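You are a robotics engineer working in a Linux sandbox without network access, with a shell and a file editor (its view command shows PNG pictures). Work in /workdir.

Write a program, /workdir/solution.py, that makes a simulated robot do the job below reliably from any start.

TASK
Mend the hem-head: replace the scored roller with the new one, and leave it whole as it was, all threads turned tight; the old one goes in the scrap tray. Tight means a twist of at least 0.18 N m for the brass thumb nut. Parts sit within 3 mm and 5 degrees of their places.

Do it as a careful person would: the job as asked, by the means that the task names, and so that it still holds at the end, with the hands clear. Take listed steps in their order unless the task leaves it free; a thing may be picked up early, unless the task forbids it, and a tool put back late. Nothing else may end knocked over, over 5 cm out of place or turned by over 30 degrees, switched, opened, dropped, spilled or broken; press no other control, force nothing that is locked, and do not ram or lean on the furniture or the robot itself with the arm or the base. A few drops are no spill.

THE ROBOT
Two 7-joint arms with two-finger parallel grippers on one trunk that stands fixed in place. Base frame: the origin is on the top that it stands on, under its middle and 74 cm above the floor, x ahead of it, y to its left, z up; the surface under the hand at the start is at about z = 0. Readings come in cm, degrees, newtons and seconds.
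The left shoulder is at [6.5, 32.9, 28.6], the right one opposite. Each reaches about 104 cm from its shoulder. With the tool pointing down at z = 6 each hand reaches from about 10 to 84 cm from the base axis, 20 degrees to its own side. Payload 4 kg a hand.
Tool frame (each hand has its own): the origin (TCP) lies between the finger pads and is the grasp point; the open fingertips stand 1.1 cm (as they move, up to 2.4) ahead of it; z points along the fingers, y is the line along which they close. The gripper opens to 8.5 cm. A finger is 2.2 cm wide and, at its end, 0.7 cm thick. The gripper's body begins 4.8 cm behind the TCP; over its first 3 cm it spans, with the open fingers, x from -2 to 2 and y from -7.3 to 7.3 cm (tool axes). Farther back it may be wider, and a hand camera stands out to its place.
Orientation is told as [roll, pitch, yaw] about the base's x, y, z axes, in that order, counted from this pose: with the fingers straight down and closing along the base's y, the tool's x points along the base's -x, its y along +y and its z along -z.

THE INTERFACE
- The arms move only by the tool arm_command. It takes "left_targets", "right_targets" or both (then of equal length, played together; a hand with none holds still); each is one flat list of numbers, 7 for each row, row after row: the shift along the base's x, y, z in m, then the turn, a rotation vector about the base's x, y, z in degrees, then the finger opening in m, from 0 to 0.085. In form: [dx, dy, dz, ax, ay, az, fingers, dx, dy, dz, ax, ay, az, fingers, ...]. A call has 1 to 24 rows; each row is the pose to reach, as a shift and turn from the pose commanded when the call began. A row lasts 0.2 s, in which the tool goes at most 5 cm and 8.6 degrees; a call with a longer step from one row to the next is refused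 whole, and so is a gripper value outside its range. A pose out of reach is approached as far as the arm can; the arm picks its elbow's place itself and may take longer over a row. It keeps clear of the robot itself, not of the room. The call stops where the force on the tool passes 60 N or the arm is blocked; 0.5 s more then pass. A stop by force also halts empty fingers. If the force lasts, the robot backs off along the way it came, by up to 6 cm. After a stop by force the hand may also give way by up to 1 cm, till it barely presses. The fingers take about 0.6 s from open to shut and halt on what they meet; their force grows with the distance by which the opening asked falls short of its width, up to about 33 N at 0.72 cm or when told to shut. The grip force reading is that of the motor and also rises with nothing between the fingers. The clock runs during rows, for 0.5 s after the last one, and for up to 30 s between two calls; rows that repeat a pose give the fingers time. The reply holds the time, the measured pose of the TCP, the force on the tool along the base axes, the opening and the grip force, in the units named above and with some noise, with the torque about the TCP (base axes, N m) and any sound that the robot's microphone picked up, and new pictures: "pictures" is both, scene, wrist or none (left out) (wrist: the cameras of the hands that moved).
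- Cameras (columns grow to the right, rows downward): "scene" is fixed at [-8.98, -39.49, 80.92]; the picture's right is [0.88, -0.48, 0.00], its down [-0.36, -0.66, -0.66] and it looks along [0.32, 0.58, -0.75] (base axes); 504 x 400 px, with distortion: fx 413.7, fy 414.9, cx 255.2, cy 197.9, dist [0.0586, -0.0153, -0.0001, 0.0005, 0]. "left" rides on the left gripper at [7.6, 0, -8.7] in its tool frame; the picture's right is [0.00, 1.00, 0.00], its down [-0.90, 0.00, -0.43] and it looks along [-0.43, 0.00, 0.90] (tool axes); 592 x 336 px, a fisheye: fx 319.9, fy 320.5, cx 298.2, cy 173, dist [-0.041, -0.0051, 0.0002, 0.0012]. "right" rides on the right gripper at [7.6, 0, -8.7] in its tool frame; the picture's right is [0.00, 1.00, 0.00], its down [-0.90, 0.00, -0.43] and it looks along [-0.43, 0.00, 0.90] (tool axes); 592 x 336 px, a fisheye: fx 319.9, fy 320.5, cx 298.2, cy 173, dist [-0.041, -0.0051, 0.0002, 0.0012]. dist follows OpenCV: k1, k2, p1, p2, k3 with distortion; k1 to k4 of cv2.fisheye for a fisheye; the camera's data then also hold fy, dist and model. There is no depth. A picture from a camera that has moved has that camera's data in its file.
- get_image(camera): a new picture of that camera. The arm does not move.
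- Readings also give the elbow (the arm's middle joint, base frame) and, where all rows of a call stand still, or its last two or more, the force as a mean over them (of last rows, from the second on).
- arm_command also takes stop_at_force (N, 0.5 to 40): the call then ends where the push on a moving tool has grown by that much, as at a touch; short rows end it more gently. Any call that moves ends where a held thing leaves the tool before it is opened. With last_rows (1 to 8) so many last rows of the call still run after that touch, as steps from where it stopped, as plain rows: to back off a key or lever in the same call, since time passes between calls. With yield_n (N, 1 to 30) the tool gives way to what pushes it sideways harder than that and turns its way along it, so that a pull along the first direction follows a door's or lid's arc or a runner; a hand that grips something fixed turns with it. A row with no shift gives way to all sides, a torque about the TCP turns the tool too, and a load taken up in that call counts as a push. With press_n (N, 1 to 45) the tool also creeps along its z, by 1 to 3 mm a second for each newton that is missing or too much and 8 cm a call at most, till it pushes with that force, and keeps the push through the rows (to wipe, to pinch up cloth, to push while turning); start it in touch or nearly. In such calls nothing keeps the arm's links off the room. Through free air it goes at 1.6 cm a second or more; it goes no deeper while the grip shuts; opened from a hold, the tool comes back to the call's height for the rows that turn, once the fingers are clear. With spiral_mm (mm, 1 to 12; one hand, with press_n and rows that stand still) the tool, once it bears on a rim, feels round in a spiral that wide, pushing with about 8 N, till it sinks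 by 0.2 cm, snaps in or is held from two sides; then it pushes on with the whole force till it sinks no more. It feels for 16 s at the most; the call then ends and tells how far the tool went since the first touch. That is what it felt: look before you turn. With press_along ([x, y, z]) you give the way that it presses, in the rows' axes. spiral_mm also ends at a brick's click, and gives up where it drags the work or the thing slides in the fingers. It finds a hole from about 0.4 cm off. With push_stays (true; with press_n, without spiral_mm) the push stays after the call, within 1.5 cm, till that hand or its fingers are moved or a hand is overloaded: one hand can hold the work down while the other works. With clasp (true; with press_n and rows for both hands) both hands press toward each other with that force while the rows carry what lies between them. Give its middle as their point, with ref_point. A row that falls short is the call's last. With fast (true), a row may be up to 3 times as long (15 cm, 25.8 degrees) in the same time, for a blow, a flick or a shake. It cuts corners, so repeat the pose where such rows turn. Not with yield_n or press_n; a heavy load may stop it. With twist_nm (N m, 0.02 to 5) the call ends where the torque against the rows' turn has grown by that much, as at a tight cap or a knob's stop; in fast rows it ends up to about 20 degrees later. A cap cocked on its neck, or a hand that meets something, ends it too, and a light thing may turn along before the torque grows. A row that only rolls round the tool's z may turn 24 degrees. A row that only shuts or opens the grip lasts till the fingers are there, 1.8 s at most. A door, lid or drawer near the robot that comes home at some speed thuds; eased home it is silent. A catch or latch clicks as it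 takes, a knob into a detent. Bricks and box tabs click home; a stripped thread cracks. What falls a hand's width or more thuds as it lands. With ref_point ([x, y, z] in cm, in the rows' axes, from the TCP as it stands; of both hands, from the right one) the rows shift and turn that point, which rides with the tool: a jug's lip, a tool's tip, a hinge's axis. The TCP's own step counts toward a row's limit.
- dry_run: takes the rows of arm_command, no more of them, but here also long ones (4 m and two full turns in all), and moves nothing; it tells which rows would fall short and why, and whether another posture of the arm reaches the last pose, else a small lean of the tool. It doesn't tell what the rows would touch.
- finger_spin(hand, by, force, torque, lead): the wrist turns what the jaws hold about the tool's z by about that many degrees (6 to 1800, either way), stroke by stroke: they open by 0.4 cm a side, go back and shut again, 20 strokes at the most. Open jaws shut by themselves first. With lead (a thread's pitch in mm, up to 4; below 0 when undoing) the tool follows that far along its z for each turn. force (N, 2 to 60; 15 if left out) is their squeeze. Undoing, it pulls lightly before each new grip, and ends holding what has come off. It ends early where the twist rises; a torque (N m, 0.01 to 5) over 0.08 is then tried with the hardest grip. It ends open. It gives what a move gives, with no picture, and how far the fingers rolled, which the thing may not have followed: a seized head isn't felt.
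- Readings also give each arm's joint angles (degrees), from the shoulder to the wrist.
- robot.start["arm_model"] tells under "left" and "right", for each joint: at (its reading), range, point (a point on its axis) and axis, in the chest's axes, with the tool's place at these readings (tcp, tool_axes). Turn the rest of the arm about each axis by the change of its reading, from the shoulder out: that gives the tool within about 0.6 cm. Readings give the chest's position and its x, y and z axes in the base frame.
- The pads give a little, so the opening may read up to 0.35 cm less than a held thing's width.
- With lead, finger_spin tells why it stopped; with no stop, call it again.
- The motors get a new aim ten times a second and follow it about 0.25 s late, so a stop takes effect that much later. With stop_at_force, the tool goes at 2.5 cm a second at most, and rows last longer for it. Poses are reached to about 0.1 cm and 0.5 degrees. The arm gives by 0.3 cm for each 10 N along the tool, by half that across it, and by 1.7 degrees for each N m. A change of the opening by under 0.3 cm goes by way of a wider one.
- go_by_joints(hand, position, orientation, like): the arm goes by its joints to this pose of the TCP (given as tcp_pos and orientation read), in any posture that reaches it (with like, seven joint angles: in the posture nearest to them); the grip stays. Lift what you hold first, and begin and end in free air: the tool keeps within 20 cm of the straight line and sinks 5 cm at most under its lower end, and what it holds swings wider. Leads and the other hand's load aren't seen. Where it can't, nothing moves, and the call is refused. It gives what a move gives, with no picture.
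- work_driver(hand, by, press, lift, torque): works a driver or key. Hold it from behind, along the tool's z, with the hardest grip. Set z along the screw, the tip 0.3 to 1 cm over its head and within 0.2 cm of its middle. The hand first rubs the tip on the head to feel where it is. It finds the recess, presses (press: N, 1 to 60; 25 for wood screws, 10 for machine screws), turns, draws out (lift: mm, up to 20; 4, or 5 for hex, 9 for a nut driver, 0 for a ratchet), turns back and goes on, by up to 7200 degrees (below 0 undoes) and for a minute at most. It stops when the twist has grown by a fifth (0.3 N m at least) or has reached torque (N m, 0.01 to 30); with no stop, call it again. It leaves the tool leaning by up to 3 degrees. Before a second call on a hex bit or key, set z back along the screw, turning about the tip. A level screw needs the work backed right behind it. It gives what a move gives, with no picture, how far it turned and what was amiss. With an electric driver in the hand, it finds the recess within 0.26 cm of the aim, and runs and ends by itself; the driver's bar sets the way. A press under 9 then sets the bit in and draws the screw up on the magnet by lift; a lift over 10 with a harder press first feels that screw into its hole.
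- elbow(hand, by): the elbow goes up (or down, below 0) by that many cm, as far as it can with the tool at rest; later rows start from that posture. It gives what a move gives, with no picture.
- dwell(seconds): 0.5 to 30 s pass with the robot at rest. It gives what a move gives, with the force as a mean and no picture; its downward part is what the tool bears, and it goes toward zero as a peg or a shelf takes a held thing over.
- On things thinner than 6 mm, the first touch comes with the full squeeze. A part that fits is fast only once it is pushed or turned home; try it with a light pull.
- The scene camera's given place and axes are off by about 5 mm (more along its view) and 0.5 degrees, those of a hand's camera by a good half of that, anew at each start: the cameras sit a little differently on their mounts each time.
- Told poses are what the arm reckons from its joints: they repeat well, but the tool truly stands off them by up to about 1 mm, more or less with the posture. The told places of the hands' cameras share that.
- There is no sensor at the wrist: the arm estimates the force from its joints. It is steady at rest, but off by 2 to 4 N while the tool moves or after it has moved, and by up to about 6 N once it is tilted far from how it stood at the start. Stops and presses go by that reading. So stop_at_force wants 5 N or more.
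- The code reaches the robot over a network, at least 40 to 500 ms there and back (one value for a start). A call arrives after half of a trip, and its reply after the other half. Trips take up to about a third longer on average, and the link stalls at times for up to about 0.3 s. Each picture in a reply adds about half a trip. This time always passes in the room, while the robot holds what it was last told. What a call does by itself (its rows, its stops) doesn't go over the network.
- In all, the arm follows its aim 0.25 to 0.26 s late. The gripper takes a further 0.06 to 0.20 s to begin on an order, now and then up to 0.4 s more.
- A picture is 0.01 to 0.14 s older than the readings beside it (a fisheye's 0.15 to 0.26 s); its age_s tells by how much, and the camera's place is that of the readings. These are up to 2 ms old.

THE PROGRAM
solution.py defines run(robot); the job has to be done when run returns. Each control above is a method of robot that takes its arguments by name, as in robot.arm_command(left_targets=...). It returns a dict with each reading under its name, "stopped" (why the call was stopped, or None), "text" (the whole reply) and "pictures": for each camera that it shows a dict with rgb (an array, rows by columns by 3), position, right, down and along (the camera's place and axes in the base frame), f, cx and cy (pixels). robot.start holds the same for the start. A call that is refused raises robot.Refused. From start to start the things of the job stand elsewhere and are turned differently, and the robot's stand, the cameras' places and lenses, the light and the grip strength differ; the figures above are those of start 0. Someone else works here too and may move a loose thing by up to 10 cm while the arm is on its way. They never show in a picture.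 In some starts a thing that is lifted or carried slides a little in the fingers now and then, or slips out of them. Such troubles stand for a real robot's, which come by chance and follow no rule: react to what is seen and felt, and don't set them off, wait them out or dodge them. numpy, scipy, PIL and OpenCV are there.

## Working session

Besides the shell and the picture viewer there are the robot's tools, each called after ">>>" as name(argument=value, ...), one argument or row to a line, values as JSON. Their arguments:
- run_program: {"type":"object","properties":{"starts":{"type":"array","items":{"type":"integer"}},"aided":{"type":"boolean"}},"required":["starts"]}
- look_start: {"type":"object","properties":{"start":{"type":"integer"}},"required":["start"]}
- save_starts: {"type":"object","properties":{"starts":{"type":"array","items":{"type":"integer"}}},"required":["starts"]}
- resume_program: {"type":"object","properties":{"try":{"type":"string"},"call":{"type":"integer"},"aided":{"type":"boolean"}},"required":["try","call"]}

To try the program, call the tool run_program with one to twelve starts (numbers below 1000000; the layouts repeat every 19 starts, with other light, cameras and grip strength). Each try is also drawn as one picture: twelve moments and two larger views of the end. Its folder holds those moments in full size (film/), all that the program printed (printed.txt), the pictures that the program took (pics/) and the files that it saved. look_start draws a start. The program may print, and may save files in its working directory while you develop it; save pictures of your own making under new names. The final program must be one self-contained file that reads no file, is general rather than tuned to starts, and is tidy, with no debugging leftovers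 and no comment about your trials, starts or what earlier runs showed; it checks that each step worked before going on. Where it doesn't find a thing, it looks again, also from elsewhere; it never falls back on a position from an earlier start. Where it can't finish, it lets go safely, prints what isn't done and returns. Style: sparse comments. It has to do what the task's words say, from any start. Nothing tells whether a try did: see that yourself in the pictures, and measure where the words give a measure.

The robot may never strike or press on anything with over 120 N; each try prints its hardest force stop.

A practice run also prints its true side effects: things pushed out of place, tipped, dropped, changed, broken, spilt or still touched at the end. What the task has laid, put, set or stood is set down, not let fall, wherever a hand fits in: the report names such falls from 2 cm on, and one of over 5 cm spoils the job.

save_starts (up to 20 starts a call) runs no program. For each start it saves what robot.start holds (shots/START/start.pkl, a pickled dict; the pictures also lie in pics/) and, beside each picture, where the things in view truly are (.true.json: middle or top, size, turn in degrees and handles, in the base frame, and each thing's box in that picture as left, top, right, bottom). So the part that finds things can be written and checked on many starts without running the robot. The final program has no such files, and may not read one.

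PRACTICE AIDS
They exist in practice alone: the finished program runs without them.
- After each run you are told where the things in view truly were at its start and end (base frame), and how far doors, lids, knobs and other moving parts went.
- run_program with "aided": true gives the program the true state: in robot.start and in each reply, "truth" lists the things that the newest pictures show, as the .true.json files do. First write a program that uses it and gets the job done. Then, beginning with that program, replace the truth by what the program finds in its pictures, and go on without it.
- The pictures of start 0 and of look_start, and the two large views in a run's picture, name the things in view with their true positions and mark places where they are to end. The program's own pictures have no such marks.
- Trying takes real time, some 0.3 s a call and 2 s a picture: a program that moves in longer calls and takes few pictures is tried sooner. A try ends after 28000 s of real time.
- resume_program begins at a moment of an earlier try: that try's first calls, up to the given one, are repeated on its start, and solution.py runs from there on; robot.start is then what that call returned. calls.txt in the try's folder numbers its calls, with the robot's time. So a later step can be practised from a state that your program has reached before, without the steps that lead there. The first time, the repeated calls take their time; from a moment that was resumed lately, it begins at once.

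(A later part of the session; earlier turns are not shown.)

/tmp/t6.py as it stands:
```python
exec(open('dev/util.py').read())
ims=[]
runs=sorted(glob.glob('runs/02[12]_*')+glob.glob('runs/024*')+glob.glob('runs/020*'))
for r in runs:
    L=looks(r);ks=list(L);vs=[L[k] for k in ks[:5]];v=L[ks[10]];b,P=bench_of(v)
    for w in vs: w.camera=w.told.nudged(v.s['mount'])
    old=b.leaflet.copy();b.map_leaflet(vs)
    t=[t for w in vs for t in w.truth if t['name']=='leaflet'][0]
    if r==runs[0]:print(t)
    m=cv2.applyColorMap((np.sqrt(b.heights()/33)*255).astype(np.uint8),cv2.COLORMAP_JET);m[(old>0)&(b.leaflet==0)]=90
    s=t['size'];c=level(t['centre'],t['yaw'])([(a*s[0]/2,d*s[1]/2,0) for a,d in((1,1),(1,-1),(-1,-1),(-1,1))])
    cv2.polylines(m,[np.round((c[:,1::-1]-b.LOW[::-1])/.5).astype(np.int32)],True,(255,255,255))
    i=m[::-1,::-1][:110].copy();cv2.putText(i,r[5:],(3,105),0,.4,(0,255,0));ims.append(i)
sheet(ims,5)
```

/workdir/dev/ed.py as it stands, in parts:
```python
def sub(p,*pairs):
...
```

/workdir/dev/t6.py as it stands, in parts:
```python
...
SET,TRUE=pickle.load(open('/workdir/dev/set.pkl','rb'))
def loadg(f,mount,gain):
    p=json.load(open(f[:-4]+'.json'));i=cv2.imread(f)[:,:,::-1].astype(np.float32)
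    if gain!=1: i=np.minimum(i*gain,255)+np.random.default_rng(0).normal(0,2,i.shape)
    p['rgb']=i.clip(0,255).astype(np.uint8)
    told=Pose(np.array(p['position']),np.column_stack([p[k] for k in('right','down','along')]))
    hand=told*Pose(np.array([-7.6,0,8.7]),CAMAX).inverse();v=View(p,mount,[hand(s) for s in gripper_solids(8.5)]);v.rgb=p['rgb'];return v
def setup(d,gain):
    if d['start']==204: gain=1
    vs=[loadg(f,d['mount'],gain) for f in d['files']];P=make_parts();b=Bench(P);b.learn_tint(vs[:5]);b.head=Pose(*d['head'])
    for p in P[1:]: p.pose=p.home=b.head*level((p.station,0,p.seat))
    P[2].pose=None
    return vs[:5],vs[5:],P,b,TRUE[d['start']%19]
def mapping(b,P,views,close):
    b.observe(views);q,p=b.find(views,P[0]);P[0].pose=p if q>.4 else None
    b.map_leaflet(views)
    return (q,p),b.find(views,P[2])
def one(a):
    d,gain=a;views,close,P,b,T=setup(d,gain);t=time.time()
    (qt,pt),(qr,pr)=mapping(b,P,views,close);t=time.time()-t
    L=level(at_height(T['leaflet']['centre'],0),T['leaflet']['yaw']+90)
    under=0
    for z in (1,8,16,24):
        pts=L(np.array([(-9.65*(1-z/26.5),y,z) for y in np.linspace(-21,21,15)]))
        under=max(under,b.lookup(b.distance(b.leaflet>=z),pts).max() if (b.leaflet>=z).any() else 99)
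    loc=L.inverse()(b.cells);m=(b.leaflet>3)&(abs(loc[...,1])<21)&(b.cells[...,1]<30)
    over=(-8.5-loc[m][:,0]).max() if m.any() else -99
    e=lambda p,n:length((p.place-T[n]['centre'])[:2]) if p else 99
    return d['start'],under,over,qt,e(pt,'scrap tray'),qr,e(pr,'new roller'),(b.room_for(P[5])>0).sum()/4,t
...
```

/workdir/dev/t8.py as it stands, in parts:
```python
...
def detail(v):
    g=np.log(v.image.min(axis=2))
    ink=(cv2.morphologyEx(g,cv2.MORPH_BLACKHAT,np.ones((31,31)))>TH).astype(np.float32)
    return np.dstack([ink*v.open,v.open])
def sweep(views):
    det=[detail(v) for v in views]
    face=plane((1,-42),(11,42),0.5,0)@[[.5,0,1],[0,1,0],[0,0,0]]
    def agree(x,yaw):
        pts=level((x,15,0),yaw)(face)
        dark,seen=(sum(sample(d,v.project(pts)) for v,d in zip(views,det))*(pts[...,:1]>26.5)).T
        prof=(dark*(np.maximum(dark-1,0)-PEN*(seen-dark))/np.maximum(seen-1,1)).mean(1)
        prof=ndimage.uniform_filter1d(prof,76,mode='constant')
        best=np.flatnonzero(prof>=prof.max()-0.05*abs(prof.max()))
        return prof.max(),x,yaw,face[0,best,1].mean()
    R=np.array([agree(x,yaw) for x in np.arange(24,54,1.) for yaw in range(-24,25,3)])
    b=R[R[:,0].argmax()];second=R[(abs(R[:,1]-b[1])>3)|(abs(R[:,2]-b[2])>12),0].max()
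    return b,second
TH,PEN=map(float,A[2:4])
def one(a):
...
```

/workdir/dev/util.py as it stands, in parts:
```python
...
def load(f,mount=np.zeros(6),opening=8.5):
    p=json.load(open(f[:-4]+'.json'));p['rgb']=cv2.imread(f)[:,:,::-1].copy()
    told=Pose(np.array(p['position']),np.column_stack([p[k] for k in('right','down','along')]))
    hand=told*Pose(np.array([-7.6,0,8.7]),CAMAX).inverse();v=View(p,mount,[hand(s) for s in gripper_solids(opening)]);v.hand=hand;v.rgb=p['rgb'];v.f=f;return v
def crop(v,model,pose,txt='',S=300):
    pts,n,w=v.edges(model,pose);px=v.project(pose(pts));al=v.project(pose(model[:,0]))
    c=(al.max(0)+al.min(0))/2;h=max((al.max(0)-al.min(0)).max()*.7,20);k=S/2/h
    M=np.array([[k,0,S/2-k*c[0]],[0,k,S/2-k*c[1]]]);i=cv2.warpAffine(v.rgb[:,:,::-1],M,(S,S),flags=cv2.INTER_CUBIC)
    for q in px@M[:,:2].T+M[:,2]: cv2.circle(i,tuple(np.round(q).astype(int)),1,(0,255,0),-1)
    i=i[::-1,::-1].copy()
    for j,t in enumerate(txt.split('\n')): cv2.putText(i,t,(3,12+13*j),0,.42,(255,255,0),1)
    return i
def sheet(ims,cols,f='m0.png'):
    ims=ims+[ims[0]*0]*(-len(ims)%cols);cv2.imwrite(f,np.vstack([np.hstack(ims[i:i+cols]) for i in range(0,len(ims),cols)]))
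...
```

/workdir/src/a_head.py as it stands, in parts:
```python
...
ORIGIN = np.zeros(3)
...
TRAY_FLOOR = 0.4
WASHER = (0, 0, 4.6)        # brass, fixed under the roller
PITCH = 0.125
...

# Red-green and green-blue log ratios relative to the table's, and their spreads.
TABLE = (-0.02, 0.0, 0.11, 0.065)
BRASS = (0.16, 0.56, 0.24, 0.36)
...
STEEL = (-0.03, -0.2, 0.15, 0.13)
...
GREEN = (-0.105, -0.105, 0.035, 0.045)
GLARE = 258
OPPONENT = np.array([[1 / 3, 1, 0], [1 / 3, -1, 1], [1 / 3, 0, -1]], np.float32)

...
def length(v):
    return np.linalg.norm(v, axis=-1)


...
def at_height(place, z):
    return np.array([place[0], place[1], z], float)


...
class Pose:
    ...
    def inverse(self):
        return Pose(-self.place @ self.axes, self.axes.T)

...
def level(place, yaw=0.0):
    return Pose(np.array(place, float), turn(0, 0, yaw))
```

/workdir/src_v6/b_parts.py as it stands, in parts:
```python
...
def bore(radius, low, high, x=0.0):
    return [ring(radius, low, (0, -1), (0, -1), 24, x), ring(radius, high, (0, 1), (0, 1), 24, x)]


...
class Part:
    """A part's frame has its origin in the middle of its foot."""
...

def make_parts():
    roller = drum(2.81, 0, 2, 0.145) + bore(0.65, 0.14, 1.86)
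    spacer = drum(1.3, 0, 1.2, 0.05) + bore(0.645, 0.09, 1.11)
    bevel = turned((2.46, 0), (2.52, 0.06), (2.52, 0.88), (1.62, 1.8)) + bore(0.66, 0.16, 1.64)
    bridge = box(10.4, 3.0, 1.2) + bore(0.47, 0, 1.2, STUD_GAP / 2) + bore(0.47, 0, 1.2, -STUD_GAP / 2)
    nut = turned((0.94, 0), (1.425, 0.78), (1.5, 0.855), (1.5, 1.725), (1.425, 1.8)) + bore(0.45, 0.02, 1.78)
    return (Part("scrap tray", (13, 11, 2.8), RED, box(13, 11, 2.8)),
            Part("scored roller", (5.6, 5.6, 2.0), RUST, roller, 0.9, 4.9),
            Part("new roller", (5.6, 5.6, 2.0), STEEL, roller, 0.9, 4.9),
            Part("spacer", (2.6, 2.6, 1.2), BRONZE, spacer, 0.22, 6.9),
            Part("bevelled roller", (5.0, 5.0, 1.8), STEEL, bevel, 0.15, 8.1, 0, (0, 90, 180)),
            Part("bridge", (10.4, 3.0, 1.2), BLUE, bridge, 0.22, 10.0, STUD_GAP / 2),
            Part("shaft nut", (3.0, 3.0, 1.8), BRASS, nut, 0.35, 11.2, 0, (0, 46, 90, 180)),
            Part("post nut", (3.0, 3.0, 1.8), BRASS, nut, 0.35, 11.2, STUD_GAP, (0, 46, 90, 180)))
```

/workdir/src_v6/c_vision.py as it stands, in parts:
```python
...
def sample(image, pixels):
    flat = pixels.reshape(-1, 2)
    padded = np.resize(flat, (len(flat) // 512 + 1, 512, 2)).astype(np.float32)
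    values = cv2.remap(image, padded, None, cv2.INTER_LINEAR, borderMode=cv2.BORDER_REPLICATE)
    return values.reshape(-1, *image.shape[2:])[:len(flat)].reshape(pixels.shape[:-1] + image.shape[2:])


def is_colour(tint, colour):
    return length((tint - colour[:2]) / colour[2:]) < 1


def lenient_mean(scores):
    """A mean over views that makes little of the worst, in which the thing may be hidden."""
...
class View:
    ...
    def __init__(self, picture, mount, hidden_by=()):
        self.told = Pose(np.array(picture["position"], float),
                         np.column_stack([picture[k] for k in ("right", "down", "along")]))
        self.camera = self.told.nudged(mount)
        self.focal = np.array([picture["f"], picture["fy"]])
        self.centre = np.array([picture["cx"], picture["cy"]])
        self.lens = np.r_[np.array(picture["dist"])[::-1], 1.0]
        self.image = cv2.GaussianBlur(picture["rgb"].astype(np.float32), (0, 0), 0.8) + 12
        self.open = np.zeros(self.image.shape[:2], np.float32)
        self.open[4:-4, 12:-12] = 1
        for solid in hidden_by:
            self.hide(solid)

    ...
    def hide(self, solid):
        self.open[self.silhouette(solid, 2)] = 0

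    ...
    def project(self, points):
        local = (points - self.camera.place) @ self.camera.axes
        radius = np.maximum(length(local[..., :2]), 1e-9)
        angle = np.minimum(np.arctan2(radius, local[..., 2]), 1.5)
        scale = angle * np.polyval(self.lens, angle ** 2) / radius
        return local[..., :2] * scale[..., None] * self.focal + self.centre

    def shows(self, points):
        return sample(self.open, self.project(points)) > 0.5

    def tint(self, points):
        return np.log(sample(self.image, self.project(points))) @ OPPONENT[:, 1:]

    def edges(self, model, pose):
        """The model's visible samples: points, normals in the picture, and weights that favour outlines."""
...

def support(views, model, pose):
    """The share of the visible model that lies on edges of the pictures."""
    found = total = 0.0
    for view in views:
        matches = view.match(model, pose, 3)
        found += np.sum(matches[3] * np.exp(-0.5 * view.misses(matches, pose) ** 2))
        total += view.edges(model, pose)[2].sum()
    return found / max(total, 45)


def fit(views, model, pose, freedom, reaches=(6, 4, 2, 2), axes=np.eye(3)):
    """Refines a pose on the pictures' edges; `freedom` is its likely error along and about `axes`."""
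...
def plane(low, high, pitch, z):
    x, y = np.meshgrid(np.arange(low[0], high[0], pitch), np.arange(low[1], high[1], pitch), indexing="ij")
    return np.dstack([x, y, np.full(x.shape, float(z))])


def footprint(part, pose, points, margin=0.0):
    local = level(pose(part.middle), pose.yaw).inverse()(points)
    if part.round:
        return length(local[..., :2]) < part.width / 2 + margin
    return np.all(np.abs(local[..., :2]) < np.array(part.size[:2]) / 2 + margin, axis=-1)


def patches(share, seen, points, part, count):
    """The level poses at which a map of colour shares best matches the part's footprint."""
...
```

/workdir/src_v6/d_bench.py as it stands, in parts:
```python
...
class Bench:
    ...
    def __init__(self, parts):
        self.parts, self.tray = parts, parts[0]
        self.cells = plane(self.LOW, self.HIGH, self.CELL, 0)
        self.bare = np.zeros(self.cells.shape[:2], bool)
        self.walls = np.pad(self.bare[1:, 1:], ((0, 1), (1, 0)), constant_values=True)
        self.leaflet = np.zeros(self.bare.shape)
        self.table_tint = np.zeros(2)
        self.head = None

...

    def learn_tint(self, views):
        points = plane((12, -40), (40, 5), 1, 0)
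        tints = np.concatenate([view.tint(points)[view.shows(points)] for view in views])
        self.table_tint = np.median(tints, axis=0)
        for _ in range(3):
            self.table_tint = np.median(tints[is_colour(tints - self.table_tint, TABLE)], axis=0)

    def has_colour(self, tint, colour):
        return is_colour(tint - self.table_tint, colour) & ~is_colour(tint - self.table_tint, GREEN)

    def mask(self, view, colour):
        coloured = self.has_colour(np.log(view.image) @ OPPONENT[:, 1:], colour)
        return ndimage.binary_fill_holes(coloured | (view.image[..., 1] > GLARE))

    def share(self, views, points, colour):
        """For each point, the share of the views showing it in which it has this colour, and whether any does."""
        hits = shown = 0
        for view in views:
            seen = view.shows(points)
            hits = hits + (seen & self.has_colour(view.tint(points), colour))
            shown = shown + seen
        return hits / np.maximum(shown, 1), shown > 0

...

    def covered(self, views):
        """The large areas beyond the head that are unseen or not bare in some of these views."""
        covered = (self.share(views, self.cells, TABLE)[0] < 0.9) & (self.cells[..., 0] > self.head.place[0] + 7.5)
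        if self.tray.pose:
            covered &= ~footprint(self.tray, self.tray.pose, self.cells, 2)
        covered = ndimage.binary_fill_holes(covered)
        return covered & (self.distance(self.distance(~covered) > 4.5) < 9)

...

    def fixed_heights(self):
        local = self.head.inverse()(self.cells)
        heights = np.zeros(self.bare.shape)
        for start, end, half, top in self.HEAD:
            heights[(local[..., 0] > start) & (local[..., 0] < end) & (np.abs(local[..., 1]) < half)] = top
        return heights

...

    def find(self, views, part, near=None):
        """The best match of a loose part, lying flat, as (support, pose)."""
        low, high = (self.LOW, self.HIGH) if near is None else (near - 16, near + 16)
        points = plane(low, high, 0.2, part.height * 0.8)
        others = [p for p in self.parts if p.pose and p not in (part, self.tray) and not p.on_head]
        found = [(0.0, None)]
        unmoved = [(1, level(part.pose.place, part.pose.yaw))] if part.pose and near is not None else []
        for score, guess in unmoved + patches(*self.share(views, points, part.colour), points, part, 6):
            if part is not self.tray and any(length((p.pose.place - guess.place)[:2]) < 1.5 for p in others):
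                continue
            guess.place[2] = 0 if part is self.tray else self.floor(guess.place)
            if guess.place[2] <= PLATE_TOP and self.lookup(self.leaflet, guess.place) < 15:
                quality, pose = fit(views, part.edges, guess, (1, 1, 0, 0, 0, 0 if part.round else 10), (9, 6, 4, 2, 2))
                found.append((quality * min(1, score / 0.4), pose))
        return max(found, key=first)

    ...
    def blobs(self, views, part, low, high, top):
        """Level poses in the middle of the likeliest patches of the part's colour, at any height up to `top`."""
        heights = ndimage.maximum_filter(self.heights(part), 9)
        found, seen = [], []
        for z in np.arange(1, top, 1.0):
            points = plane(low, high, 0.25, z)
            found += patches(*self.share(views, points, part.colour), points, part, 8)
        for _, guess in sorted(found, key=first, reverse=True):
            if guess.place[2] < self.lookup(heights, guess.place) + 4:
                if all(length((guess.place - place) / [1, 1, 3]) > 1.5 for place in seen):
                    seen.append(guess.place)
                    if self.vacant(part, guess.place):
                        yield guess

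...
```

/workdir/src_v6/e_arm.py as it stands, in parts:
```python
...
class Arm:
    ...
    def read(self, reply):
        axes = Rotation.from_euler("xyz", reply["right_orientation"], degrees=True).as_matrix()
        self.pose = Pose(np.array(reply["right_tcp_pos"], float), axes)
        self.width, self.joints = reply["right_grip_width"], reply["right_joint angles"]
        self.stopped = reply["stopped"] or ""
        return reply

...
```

```bash
cd /workdir && sed -i 's/plane((1,-42),(11,42)/plane((Z0,-42),(11,42)/; s/TH,PEN=map(float,A\[2:4\])/TH,PEN,Z0=map(float,A[2:5])/' dev/t8.py; for o in "0.15 0.5 4" "0.1 0.5 2.5" "0.15 1 3"; do echo $o; python3 dev/t8.py 1,2.3 3 $o | grep -v " t "; done
```

```text
0.15 0.5 4
1.0 38
   score 204:0.30 6051:0.65 102:0.72 .. 0.85 .. 133:0.92 208:0.93 44:0.95
   ratio 5182:0.35 137:0.40 28:0.41 .. 0.51 .. 6:0.58 55:0.64 36:0.70
   ex 39:-0.52 105:-0.23 6014:-0.23 .. 0.13 .. 115:0.45 6051:0.52 111:0.54
   ey 132:-9.97 20:-7.75 12:-7.53 .. -5.14 .. 44:-1.37 204:-1.15 112:-1.13
   eyaw 132:-1.00 18:-1.00 208:-1.00 .. 1.00 .. 39:3.00 137:4.00 118:4.00
2.3 38
   score 6051:0.09 5182:0.20 102:0.20 .. 0.49 .. 13:0.73 133:0.73 6047:0.77
   ratio 102:0.37 121:0.39 208:0.43 .. 0.56 .. 6053:0.72 28:0.91 6051:0.99
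   ex 6053:-9.64 105:-0.22 44:-0.19 .. 0.25 .. 137:0.97 6051:23.47 28:29.24
   ey 28:-38.74 6051:-38.72 6053:-26.62 .. -8.36 .. 202:-1.03 112:-0.88 5182:-0.65
   eyaw 108:-2.00 18:-1.00 132:-1.00 .. 1.00 .. 118:4.00 6051:6.00 28:15.00
0.1 0.5 2.5
1.0 38
   score 204:0.31 6051:0.69 102:0.79 .. 0.92 .. 3:1.01 25:1.04 44:1.07
   ratio 121:0.40 102:0.41 6053:0.41 .. 0.57 .. 55:0.64 0:0.65 118:0.67
   ex 39:-0.56 105:-0.27 6014:-0.27 .. 0.12 .. 115:0.45 20:0.46 111:0.52
   ey 6051:-6.06 115:-5.50 20:-5.25 .. -3.31 .. 6:-0.37 25:-0.37 44:0.13
   eyaw 132:-1.00 18:-1.00 208:-1.00 .. 1.00 .. 39:3.00 137:4.00 118:4.00
2.3 38
   score 6051:0.10 5182:0.22 102:0.23 .. 0.48 .. 25:0.71 13:0.73 6047:0.83
   ratio 208:0.43 132:0.44 121:0.46 .. 0.60 .. 5182:0.85 6051:0.91 28:0.94
   ex 6053:-8.49 105:-0.24 44:-0.19 .. 0.24 .. 0:0.69 6051:29.70 28:30.37
   ey 6051:-41.35 28:-37.10 6053:-29.51 .. -6.49 .. 25:-1.37 112:-1.13 5182:-0.97
   eyaw 108:-2.00 18:-1.00 132:-1.00 .. 1.00 .. 137:4.00 28:18.00 6051:18.00
0.15 1 3
1.0 38
   score 204:0.17 6051:0.41 137:0.53 .. 0.69 .. 13:0.81 3:0.83 44:0.86
   ratio 5182:0.28 13:0.29 6053:0.30 .. 0.37 .. 112:0.46 55:0.50 204:0.74
   ex 105:-0.28 6014:-0.28 55:-0.20 .. 0.11 .. 39:0.45 115:0.45 111:0.53
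   ey 132:-10.90 208:-9.09 18:-7.22 .. -2.53 .. 28:0.27 6051:0.27 9:0.52
   eyaw 132:-1.00 18:-1.00 208:-1.00 .. 0.50 .. 9:3.00 6051:3.00 137:4.00
2.3 38
   score 6051:0.06 102:0.08 6053:0.09 .. 0.33 .. 133:0.58 13:0.61 6047:0.65
   ratio 132:0.27 208:0.29 121:0.31 .. 0.50 .. 28:0.88 6014:0.89 6051:0.89
   ex 6053:-7.71 6014:-0.30 105:-0.29 .. 0.16 .. 137:0.96 28:30.77 6051:32.54
   ey 6051:-46.96 28:-41.49 6053:-40.54 .. -2.29 .. 5182:-0.15 0:-0.07 102:0.82
   eyaw 118:-2.00 108:-2.00 132:-1.00 .. 0.50 .. 6053:6.00 28:18.00 6051:18.00
```

```bash
cd /workdir && python3 - <<'E'
s=open('dev/t8.py').read()
a=s.index('def sweep');b=s.index('TH,PEN')
s=s[:a]+'''def sweep(views):
    det=[detail(v) for v in views]
    face=plane((Z0,-42),(11,42),0.5,0)@[[.5,0,1],[0,1,0],[0,0,0]]
    def agree(x,yaw):
        pts=level((x,15,0),yaw)(face)
        dark,seen=(sum(sample(d,v.project(pts)) for v,d in zip(views,det))*(pts[...,:1]>26.5)).T
        prof=(dark*(np.maximum(dark-1,0)-PEN*(seen-dark))/np.maximum(seen-1,1)).mean(1)
        inked=np.minimum((dark>0.6*seen+0.1).mean(1),0.3)-0.15*(seen>0.5).mean(1)
        k=ndimage.uniform_filter1d(inked,78,mode='constant').argmax()
        return ndimage.uniform_filter1d(prof,78,mode='constant')[k],x,yaw,face[0,k,1]
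    R=np.array([agree(x,yaw) for x in np.arange(24,54,1.) for yaw in range(-24,25,3)])
    b=R[R[:,0].argmax()];second=R[(abs(R[:,1]-b[1])>3)|(abs(R[:,2]-b[2])>12),0].max()
    return b,second
'''+s[b:]
open('dev/t8.py','w').write(s)
E
for o in "0.15 0.7 3" "0.2 0.7 3.5"; do echo $o; python3 dev/t8.py 1 1 $o | grep -v " t ";python3 dev/t8.py 1.7,2.3 3 $o | grep -v " t "; done
```

```text
0.15 0.7 3
1.0 100
   score 204:0.20 116:0.42 40:0.42 .. 0.72 .. 24:0.87 201:0.91 44:0.93
   ratio 201:0.25 109:0.26 33:0.26 .. 0.38 .. 1:0.52 40:0.54 204:0.63
   ex 19:-0.64 29:-0.35 10:-0.35 .. 0.17 .. 48:0.64 116:0.67 40:0.67
   ey 118:-5.14 6049:-4.18 137:-4.15 .. -0.03 .. 127:0.47 6053:0.49 48:0.54
   eyaw 122:-2.00 113:-1.00 18:-1.00 .. 1.00 .. 32:4.00 116:5.00 40:5.00
1.7 38
   score 6051:0.18 204:0.20 28:0.30 .. 0.58 .. 13:0.75 6047:0.81 25:0.85
   ratio 31:0.34 9:0.36 208:0.37 .. 0.45 .. 204:0.63 36:0.73 6051:0.89
   ex 6014:-0.53 105:-0.35 13:-0.25 .. 0.15 .. 0:0.69 137:0.96 6051:30.07
   ey 6051:-40.18 36:-20.60 0:-9.82 .. -3.44 .. 44:0.13 6:0.13 112:0.37
   eyaw 132:-1.00 18:-1.00 208:-1.00 .. 1.00 .. 9:3.00 6014:4.00 6051:21.00
2.3 38
   score 6051:0.07 5182:0.11 102:0.12 .. 0.37 .. 133:0.59 13:0.63 6047:0.68
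   ratio 121:0.33 208:0.38 132:0.38 .. 0.52 .. 28:0.88 5182:0.90 6051:0.93
   ex 5182:-13.73 6053:-7.71 0:-0.96 .. 0.26 .. 202:16.87 28:29.84 6051:33.39
   ey 6051:-49.57 5182:-47.34 202:-42.82 .. -3.83 .. 9:0.28 112:0.37 132:0.53
   eyaw 5182:-18.00 0:-4.00 108:-2.00 .. 0.50 .. 202:8.00 28:18.00 6051:18.00
0.2 0.7 3.5
1.0 100
   score 204:0.12 40:0.37 21:0.38 .. 0.67 .. 24:0.83 201:0.86 44:0.87
   ratio 201:0.21 5182:0.24 14:0.24 .. 0.38 .. 20:0.55 32:0.55 204:0.89
   ex 134:-0.79 10:-0.35 105:-0.35 .. 0.17 .. 48:0.64 137:0.95 204:24.73
   ey 204:-42.61 118:-5.03 42:-4.53 .. -0.68 .. 26:0.32 127:0.47 48:0.54
   eyaw 11:-3.00 30:-3.00 106:-3.00 .. 1.00 .. 4:4.00 32:4.00 204:12.00
1.7 38
   score 204:0.12 6051:0.15 28:0.28 .. 0.53 .. 6047:0.76 13:0.77 25:0.77
   ratio 105:0.36 137:0.36 208:0.38 .. 0.44 .. 36:0.71 204:0.89 6051:0.90
   ex 105:-0.35 55:-0.23 13:-0.20 .. 0.16 .. 137:0.96 6051:23.45 204:24.73
   ey 204:-42.61 6051:-38.47 36:-20.60 .. -3.01 .. 25:0.13 6:0.13 112:0.37
   eyaw 6053:-3.00 6014:-2.00 108:-2.00 .. 0.50 .. 9:3.00 6051:6.00 204:12.00
2.3 38
   score 6051:0.06 102:0.09 5182:0.09 .. 0.31 .. 133:0.56 13:0.58 6047:0.62
   ratio 121:0.32 205:0.36 3:0.39 .. 0.53 .. 204:0.89 5182:0.93 6051:0.96
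   ex 6053:-7.71 0:-0.96 6014:-0.31 .. 0.29 .. 5182:25.98 28:30.55 6051:32.48
   ey 6051:-49.15 5182:-48.48 28:-43.97 .. -3.68 .. 25:0.13 9:0.28 132:0.53
   eyaw 0:-4.00 108:-2.00 18:-1.00 .. 1.00 .. 204:12.00 28:18.00 6051:21.00
```

```bash
cd /workdir && cat > dev/t7.py <<'E'
import sys;A=sys.argv[1:];sys.argv=sys.argv[:1]
exec(open('/workdir/dev/t6.py').read())
d=[d for d in SET if d['start']==204][0];P=make_parts();ims=[];seen=[]
for f in sorted(glob.glob(d['run']+'/pics/*right.png')):
    v=load(f,d['mount']);p=level((6.4,18.7,0))
    if v.shows(p(P[2].edges[:,0])).mean()>.9 and all(length(v.camera.place-s)>3 for s in seen):
        seen.append(v.camera.place);q,p=fit([v],P[2].edges,p,(1,1,0,0,0,0),(9,6,4,2,2));ims.append(crop(v,P[2].edges[::3],p,f'{q:.2f} {p.place[:2]-[6.4,18.7]}',220))
sheet(ims[:16],8)
E
python3 dev/t7.py
```

```text
(no output)
```

View /workdir/m0.png

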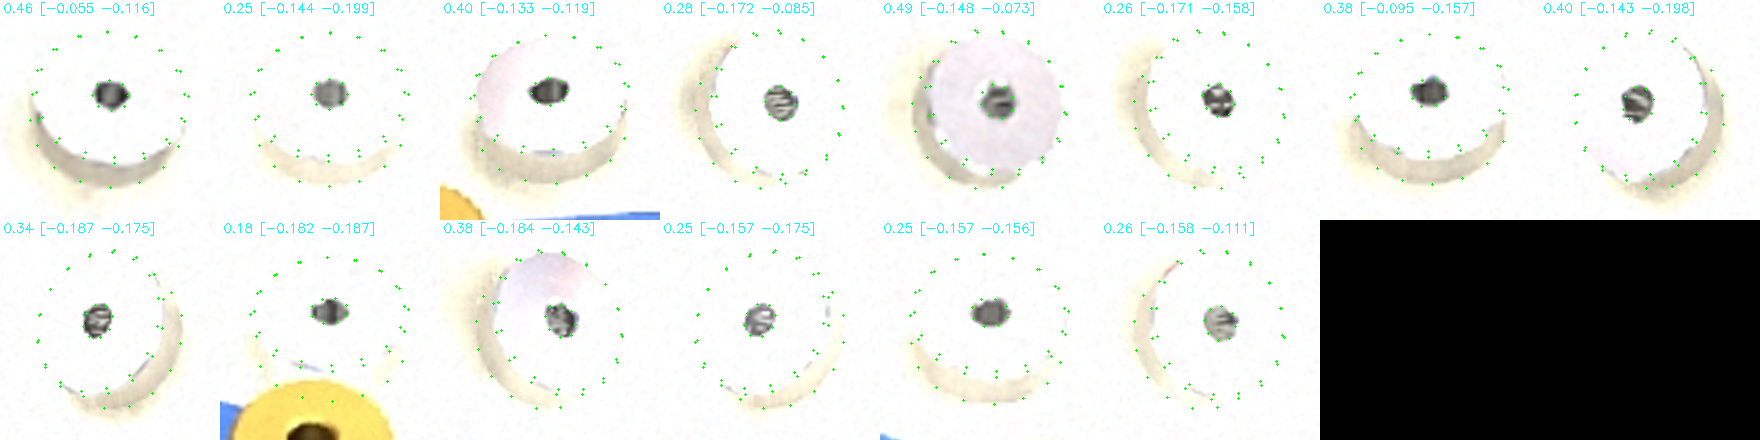

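```bash
cd /workdir && cat dev/ed.py && python3 - <<'E'
exec(open('dev/ed.py').read())
sub('a_head.py',
('''WASHER = (0, 0, 4.6)''','''LEAFLET = (42.0, 26.5)      # its width and height
LEAFLET_SLOPE = 2.0
WASHER = (0, 0, 4.6)'''),
('''# Red-green and green-blue log ratios relative to the table's, and their spreads.
''','''# Red-green and green-blue log ratios: roughly the table's, then others relative to it, with their spreads.
BEIGE = (0.14, 0.22)
'''),
('''GLARE = 258
''','''GLARE = 258                 # a brighter channel may be clipped
'''))
sub('c_vision.py',
('''def is_colour(tint, colour):
    return length((tint - colour[:2]) / colour[2:]) < 1


''',''),
('''    def tint(self, points):
        return np.log(sample(self.image, self.project(points))) @ OPPONENT[:, 1:]
''','''    def shades(self, points):
        return sample(self.image, self.project(points))
'''),
('''        self.open = np.zeros(self.image''','''        self.marks = cv2.morphologyEx(np.log(self.image.min(axis=2)), cv2.MORPH_BLACKHAT, np.ones((31, 31)))
        self.open = np.zeros(self.image'''),
('''    """The share of the visible model that lies on edges of the pictures."""''','''    """The share of the visible model, outside glare, that lies on edges of the pictures."""'''),
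('''        total += view.edges(model, pose)[2].sum()
''','''        points, _, weights = view.edges(model, pose)
        total += weights[view.shades(pose(points))[:, 1] < GLARE].sum()
'''),
('''def support(views''','''def marked(views, points):
    """For each point, how many views show a small dark mark there, and how many show it at all."""
    dark = shown = 0
    for view in views:
        pixels = view.project(points)
        seen = sample(view.open, pixels) > 0.5
        dark, shown = dark + (seen & (sample(view.marks, pixels) > 0.15)), shown + seen
    return dark, shown


def support(views'''))
s=open('src/d_bench.py').read()
a=s.index('    def learn_tint');b=s.index('    def share(')
s=s[:a]+'''    def learn_tint(self, views):
        points = plane((12, -40), (30, 0), 0.5, 0)
        shades = np.concatenate([view.shades(points)[view.shows(points)] for view in views])
        tints = np.log(shades[shades.max(axis=1) < GLARE]) @ OPPONENT[:, 1:]
        for spread in (2, 1, 1, 1):
            alike = length((tints - self.table_tint) / TABLE[2:]) < spread
            self.table_tint = np.median([self.table_tint, *tints[alike]], axis=0)

    def has_colour(self, shades, colour):
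        """For the pale colours, a clipped channel counts as being as bright as that colour would make it."""
        red, blue = self.table_tint + colour[:2]
        levels, clipped = np.log(shades) - [red, 0, -blue], shades > GLARE
        if colour in (TABLE, STEEL):
            levels = np.where(clipped, levels.max(axis=-1, keepdims=True), levels)
        matches = length(levels @ OPPONENT[:, 1:] / colour[2:]) < 1
        return matches & ~(clipped.any(axis=-1) if colour == GREEN else self.has_colour(shades, GREEN))

    def mask(self, view, colour):
        return ndimage.binary_fill_holes(self.has_colour(view.image, colour) | (view.image[..., 1] > GLARE))

'''+s[b:]
s=s.replace('self.has_colour(view.tint(points), colour)','self.has_colour(view.shades(points), colour)').replace('self.table_tint = np.zeros(2)','self.table_tint = np.array(BEIGE)')
a=s.index('    def covered');b=s.index('    def fixed_heights')
s=s[:a]+'''    def find_leaflet(self, views):
        """The middle of the leaflet's front edge, from the leaning plane on which the views agree about its print."""
        face = plane((3, -45), (11, 45), self.CELL, 0) @ [[1 / LEAFLET_SLOPE, 0, 1], [0, 1, 0], ORIGIN]
        window = np.ones(int((LEAFLET[0] - 3) / self.CELL))
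        found = []
        for x, yaw in product(range(5, 35), range(-24, 25, 3)):
            foot = level(self.head.place + [x, 0, 0], yaw)
            dark, shown = marked(views, foot(face)) * (np.abs(foot(face)[..., 0] - self.head.place[0] - 24) < 16)
            agreed = dark * (dark - 1 - 0.7 * (shown - dark)) / np.maximum(shown - 1, 1)
            printed = np.minimum(np.mean(dark > 0.6 * shown, axis=0), 0.3) - 0.15 * np.mean(shown > 0, axis=0)
            middle = np.convolve(printed, window, "same").argmax()
            score = np.convolve(agreed.mean(axis=0), window, "same")[middle] / len(window)
            found.append((score, foot * level((0, face[0, middle, 1], 0))))
        return max(found, key=first)

    def map_leaflet(self, foot):
        depth, side, _ = np.moveaxis(foot.inverse()(self.cells), -1, 0)
        self.leaflet = np.clip(LEAFLET_SLOPE * (depth + 1), 0, LEAFLET[1]) * (np.abs(side) < LEAFLET[0] / 2 + 2)

'''+s[b:]
open('src/d_bench.py','w').write(s)
E
cat > dev/t8.py <<'E'
import sys;A=sys.argv[1:];sys.argv=sys.argv[:1]
exec(open('/workdir/dev/t6.py').read())
def one(a):
    d,gain=a;t0=setup(d,1)[3].table_tint;views,close,P,b,T=setup(d,gain);t=time.time()
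    v0=loadg(d['run']+'/pics/000_right.png',d['mount'],1 if d['start']==204 else gain)
    s,f=b.find_leaflet([v0]+views+close)
    L=level(at_height(T['leaflet']['centre'],0),T['leaflet']['yaw']+90)*level((-9.65,0,0))
    e=L.inverse()*f
    return d['start'],s,*e.place[:2],e.yaw,time.time()-t,*(b.table_tint-t0*(gain!=1))
S=[d for k,d in enumerate(SET) if k%int(A[1])==0 or d['start'] in (204,133,6051,6053,6014)]
for gain in map(float,A[0].split(',')):
    with Pool(2) as p: R=np.array(p.map(one,[(d,gain) for d in S]))
    print(gain,len(R),R[R[:,0]==204] if gain==1 else '')
    for k,n in enumerate('score ex ey eyaw t rg gb'.split(),1):
        o=R[R[:,k].argsort()];print('  ',n,' '.join(f'{int(r[0])}:{r[k]:.2f}' for r in o[:3]),f'.. {np.median(R[:,k]):.2f} ..',' '.join(f'{int(r[0])}:{r[k]:.2f}' for r in o[-3:]))
E
python3 dev/t8.py 1 1; python3 dev/t8.py 1.5,2.1 3
```

```text
def sub(p,*pairs):
    p='/workdir/src/'+p;s=open(p).read()
    for a,b in pairs:
        if isinstance(a,tuple):
            i=s.index(a[0]);j=s.index(a[1],i+1) if a[1] else len(s);s=s[:i]+b+s[j:]
        else:
            assert a in s,a;s=s.replace(a,b)
    open(p,'w').write(s)
1.0 100 [[204.      0.349   0.158  -2.455   0.      1.527   0.053   0.113]]
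   score 204:0.35 116:0.65 6051:0.68 .. 1.03 .. 54:1.23 120:1.26 44:1.29
   ex 19:-0.60 48:-0.48 6000:-0.46 .. 0.05 .. 110:0.46 115:0.48 6047:0.54
   ey 42:-3.95 13:-3.48 39:-3.45 .. -0.02 .. 208:0.49 6053:0.50 1:0.51
   eyaw 113:-1.00 132:-1.00 208:-1.00 .. 1.00 .. 5182:3.00 6051:3.00 48:4.00
   t 11:1.16 23:1.20 24:1.21 .. 1.43 .. 13:1.55 6049:1.61 205:1.61
   rg 5182:0.03 204:0.05 124:0.07 .. 0.13 .. 133:0.20 54:0.20 6014:0.22
   gb 204:0.11 102:0.13 5182:0.14 .. 0.21 .. 2:0.30 133:0.30 6014:0.32
1.5 38 
   score 6051:0.07 204:0.35 132:0.62 .. 0.90 .. 111:1.13 13:1.14 25:1.14
   ex 6051:-1.23 105:-0.35 6014:-0.34 .. 0.07 .. 115:0.48 6047:0.54 0:0.56
   ey 121:-4.18 20:-4.02 13:-3.98 .. -0.51 .. 133:0.16 132:0.45 6051:33.80
   eyaw 108:-2.00 132:-1.00 0:-1.00 .. 1.00 .. 9:3.00 6047:3.00 6051:6.00
   t 118:1.50 25:1.50 108:1.50 .. 1.58 .. 202:1.67 18:1.67 126:1.70
   rg 204:0.00 112:0.00 25:0.00 .. 0.01 .. 6014:0.02 6051:0.05 6053:0.08
   gb 6051:-0.01 6053:-0.00 204:0.00 .. 0.01 .. 44:0.02 6014:0.02 3:0.02
2.1 38 
   score 6051:0.03 6053:0.28 28:0.31 .. 0.66 .. 13:0.94 25:0.94 6047:1.06
   ex 6051:-6.82 105:-0.29 6014:-0.26 .. 0.16 .. 115:0.48 36:0.53 133:0.64
   ey 36:-20.57 6014:-4.95 20:-4.52 .. -2.96 .. 25:0.13 44:0.13 6051:32.97
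   eyaw 133:-1.00 129:-1.00 205:-1.00 .. 1.00 .. 112:2.00 137:4.00 6051:12.00
   t 6014:1.51 126:1.59 6:1.59 .. 1.64 .. 129:1.72 6047:1.74 105:1.75
   rg 6014:-0.08 3:-0.01 204:0.00 .. 0.03 .. 102:0.14 44:0.21 0:0.33
   gb 6014:-0.10 3:-0.04 108:-0.02 .. 0.00 .. 20:0.02 6051:0.02 0:0.03
```

```bash
cd /workdir && python3 - <<'E'
exec(open('dev/ed.py').read())
sub('a_head.py',
('''LEAFLET = (42.0, 26.5)      # its width and height
LEAFLET_SLOPE = 2.0
''',''),
('''
# Red-green''','''LEAFLET_WIDTH, LEAFLET_TOP, LEAFLET_SLOPE = 42.0, 26.5, 2.0

# Red-green'''))
sub('c_vision.py',
('''def footprint(''','''def leaning(low, high, pitch):
    """Points of the leaflet's face between these pairs of height and distance to the left."""
    return plane(low, high, pitch, 0) @ [[1 / LEAFLET_SLOPE, 0, 1], [0, 1, 0], ORIGIN]


def footprint('''))
sub('d_bench.py',
(('    def find_leaflet','    def fixed_heights'),'''    def find_leaflet(self, views):
        """The middle of the leaflet's front edge, from the leaning plane on which the views agree about its print."""
        face = leaning((3, -45), (11, 45), self.CELL)
        window = np.ones(int((LEAFLET_WIDTH - 3) / self.CELL))
        found = [(0.15, None)]
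        for x, yaw in product(range(5, 35), range(-24, 25, 3)):
            foot = level(self.head.place + [x, 0, 0], yaw)
            beyond = foot(face)[..., 0] - self.head.place[0]
            dark, shown = np.array(marked(views, foot(face))) * ((beyond > 8) & (beyond < 40))
            agreed = dark * (dark - 1 - 0.7 * (shown - dark)) / np.maximum(shown - 1, 1)
            printed = np.minimum(np.mean(dark > 0.6 * shown, axis=0), 0.3) - 0.15 * np.mean(shown > 0, axis=0)
            middle = np.convolve(printed, window, "same").argmax()
            score = np.convolve(agreed.mean(axis=0), window, "same")[middle] / len(window)
            found.append((score, foot * level((0, face[0, middle, 1], 0))))
        return max(found, key=first)[1]

    def map_leaflet(self, views):
        foot = self.find_leaflet(views)
        if foot:
            depth, side, _ = np.moveaxis(foot.inverse()(self.cells), -1, 0)
            heights = np.clip(1.2 * LEAFLET_SLOPE * (depth + 0.7), 0, LEAFLET_TOP)
            self.leaflet = heights * (np.abs(side) < LEAFLET_WIDTH / 2 + 2)
            self.tiles = [foot(leaning((z, y), (z + 7, y + 7), 6)).reshape(-1, 3)
                          for z, y in product(range(2, 26, 6), range(-17, 19, 6))]

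'''),
('''        self.leaflet = np.zeros(self.bare.shape)
''','''        self.leaflet = np.zeros(self.bare.shape)
        self.tiles = []         # of the leaflet's print, whose pictures look like the parts
'''),
('''    def find(self, views, part, near=None):''','''    def candidates(self, views, points, part, count):
        """Patches of the part's colour and, as steel may be lost in glare, dark spots that could be its bore."""
        found = patches(*self.share(views, points, part.colour), points, part, count)
        if part.colour == STEEL:
            dark, shown = marked(views, points)
            spots = patches(dark / np.maximum(shown, 1), shown > 0, points, BORE, count)
            found += [(score / 2, guess) for score, guess in spots if score > 0.6]
        return found

    def find(self, views, part, near=None):'''),
('''        low, high = (self.LOW, self.HIGH) if near''','''        for view, tile in product(views, self.tiles):
            view.hide(tile)
        low, high = (self.LOW, self.HIGH) if near'''),
('unmoved + patches(*self.share(views, points, part.colour), points, part, 6)','unmoved + self.candidates(views, points, part, 6)'),
('found += patches(*self.share(views, points, part.colour), points, part, 8)','found += self.candidates(views, points, part, 8)'))
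sub('b_parts.py',('''def make_parts''','''BORE = Part("bore", (1.4, 1.4, 2.0), STEEL, bore(0.7, 0, 2))


def make_parts'''))
s=open('dev/t6.py').read()
s=s.replace("vs=[loadg(f,d['mount'],gain) for f in d['files']]","vs=[loadg(f,d['mount'],gain) for f in [d['run']+'/pics/000_right.png']+d['files']]").replace('vs[:5]','vs[:6]').replace('vs[5:]','vs[6:]').replace('b.map_leaflet(views)','b.map_leaflet(views+close)').replace("(-9.65*(1-z/26.5),y,z)","(-9.65+z/2,y,z)")
open('dev/t6.py','w').write(s)
E
time python3 dev/t6.py 1 1; python3 dev/t6.py 1.3,1.7,2.1 4
```

```text
gain 1.0 n 100 t 4.1 med under 0.0 over 0.6 room 549
  under>2 1[42:2.1] over>4 0[] room<100 0[] 
  tray miss 0[] roller miss 0[] wrong 1[204:0.45]
gain 1.3 n 30 t 4.1 med under 0.0 over 0.5 room 515
  under>2 1[48:2.1] over>4 0[] room<100 0[] 
  tray miss 0[] roller miss 5[11:0.29 19:0.24 48:0.34 6014:0.31 6053:0.3] wrong 2[0:0.47 204:0.45]
gain 1.7 n 30 t 3.9 med under 1.0 over 0.5 room 508
  under>2 4[11:8.5 48:2.1 133:2.5 6051:99] over>4 0[] room<100 0[] 
  tray miss 0[] roller miss 5[0:0.37 11:0.35 30:0.37 48:0.38 105:0.28] wrong 7[19:0.44 39:0.41 133:0.45 134:0.43 204:0.45 6014:0.85 6053:0.4]
gain 2.1 n 30 t 3.8 med under 1.5 over 0.5 room 510
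  under>2 5[11:15 30:2.5 133:2.1 6014:3 6051:99] over>4 0[] room<100 1[11:47] 
  tray miss 0[] roller miss 0[] wrong 19[0:0.59 11:0.61 19:0.6 30:0.64 14:0.62 39:0.96 48:0.63]
real	3m41.450s
user	7m5.441s
sys	0m2.347s
```

```bash
cd /workdir && cat > dev/t7.py <<'E'
import sys;A=sys.argv[1:];sys.argv=sys.argv[:1]
exec(open('/workdir/dev/t6.py').read())
rows=[]
for a in A:
    s,g=a.split(':');d=[d for d in SET if d['start']==int(s)][0];views,close,P,b,T=setup(d,float(g));r=mapping(b,P,views,close)[1];c=np.array(T['new roller']['centre'])
    pts=plane(b.LOW,b.HIGH,.2,1.6);out=[]
    for sc,gs in b.candidates(views,pts,P[2],6):
        gs.place[2]=0;q,p=fit(views,P[2].edges,gs,(1,1,0,0,0,0),(9,6,4,2,2))
        if q>.35 or length((p.place-c)[:2])<1: out.append(f"{'*' if length((p.place-c)[:2])<1 else ''}({p.place[0]:.0f},{p.place[1]:.0f}) s{sc:.2f} q{q:.2f}")
    print(a,c[:2],'true q %.2f'%fit(views,P[2].edges,level(at_height(c,0)),(1,1,0,0,0,0))[0],' '.join(out))
    sh,seen=b.share(views,pts,STEEL);dk,n=marked(views,pts)
    mean=sum(sample(v.rgb,v.project(pts))[:,:,::-1]*1.0*v.shows(pts)[...,None] for v in views)/np.maximum(n,1)[...,None]
    rows.append(np.hstack([x[::-1,::-1][80:] for x in (mean,np.dstack([sh*255]*3),np.dstack([dk/np.maximum(n,1)*255]*3))]).astype(np.uint8))
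cv2.imwrite('m0.png',np.vstack(rows))
E
python3 dev/t7.py 204:1 11:1.3 0:1.3 6014:1.7
```

```text
204:1 [ 6.4 18.7] true q 0.96 (55,37) s0.71 q0.43 (5,19) s0.50 q0.45
11:1.3 [28.5 15.9] true q 0.87 
0:1.3 [30.9  7.9] true q 0.78 (47,33) s0.44 q0.40 (47,33) s0.44 q0.36 (57,39) s0.43 q0.47 (54,38) s0.43 q0.38
6014:1.7 [31.2 19.8] true q 1.54 (-6,63) s0.56 q0.40 (15,57) s0.48 q0.85 (60,15) s0.42 q0.64 (-1,-48) s0.39 q0.50 (-3,-51) s0.38 q0.42
```

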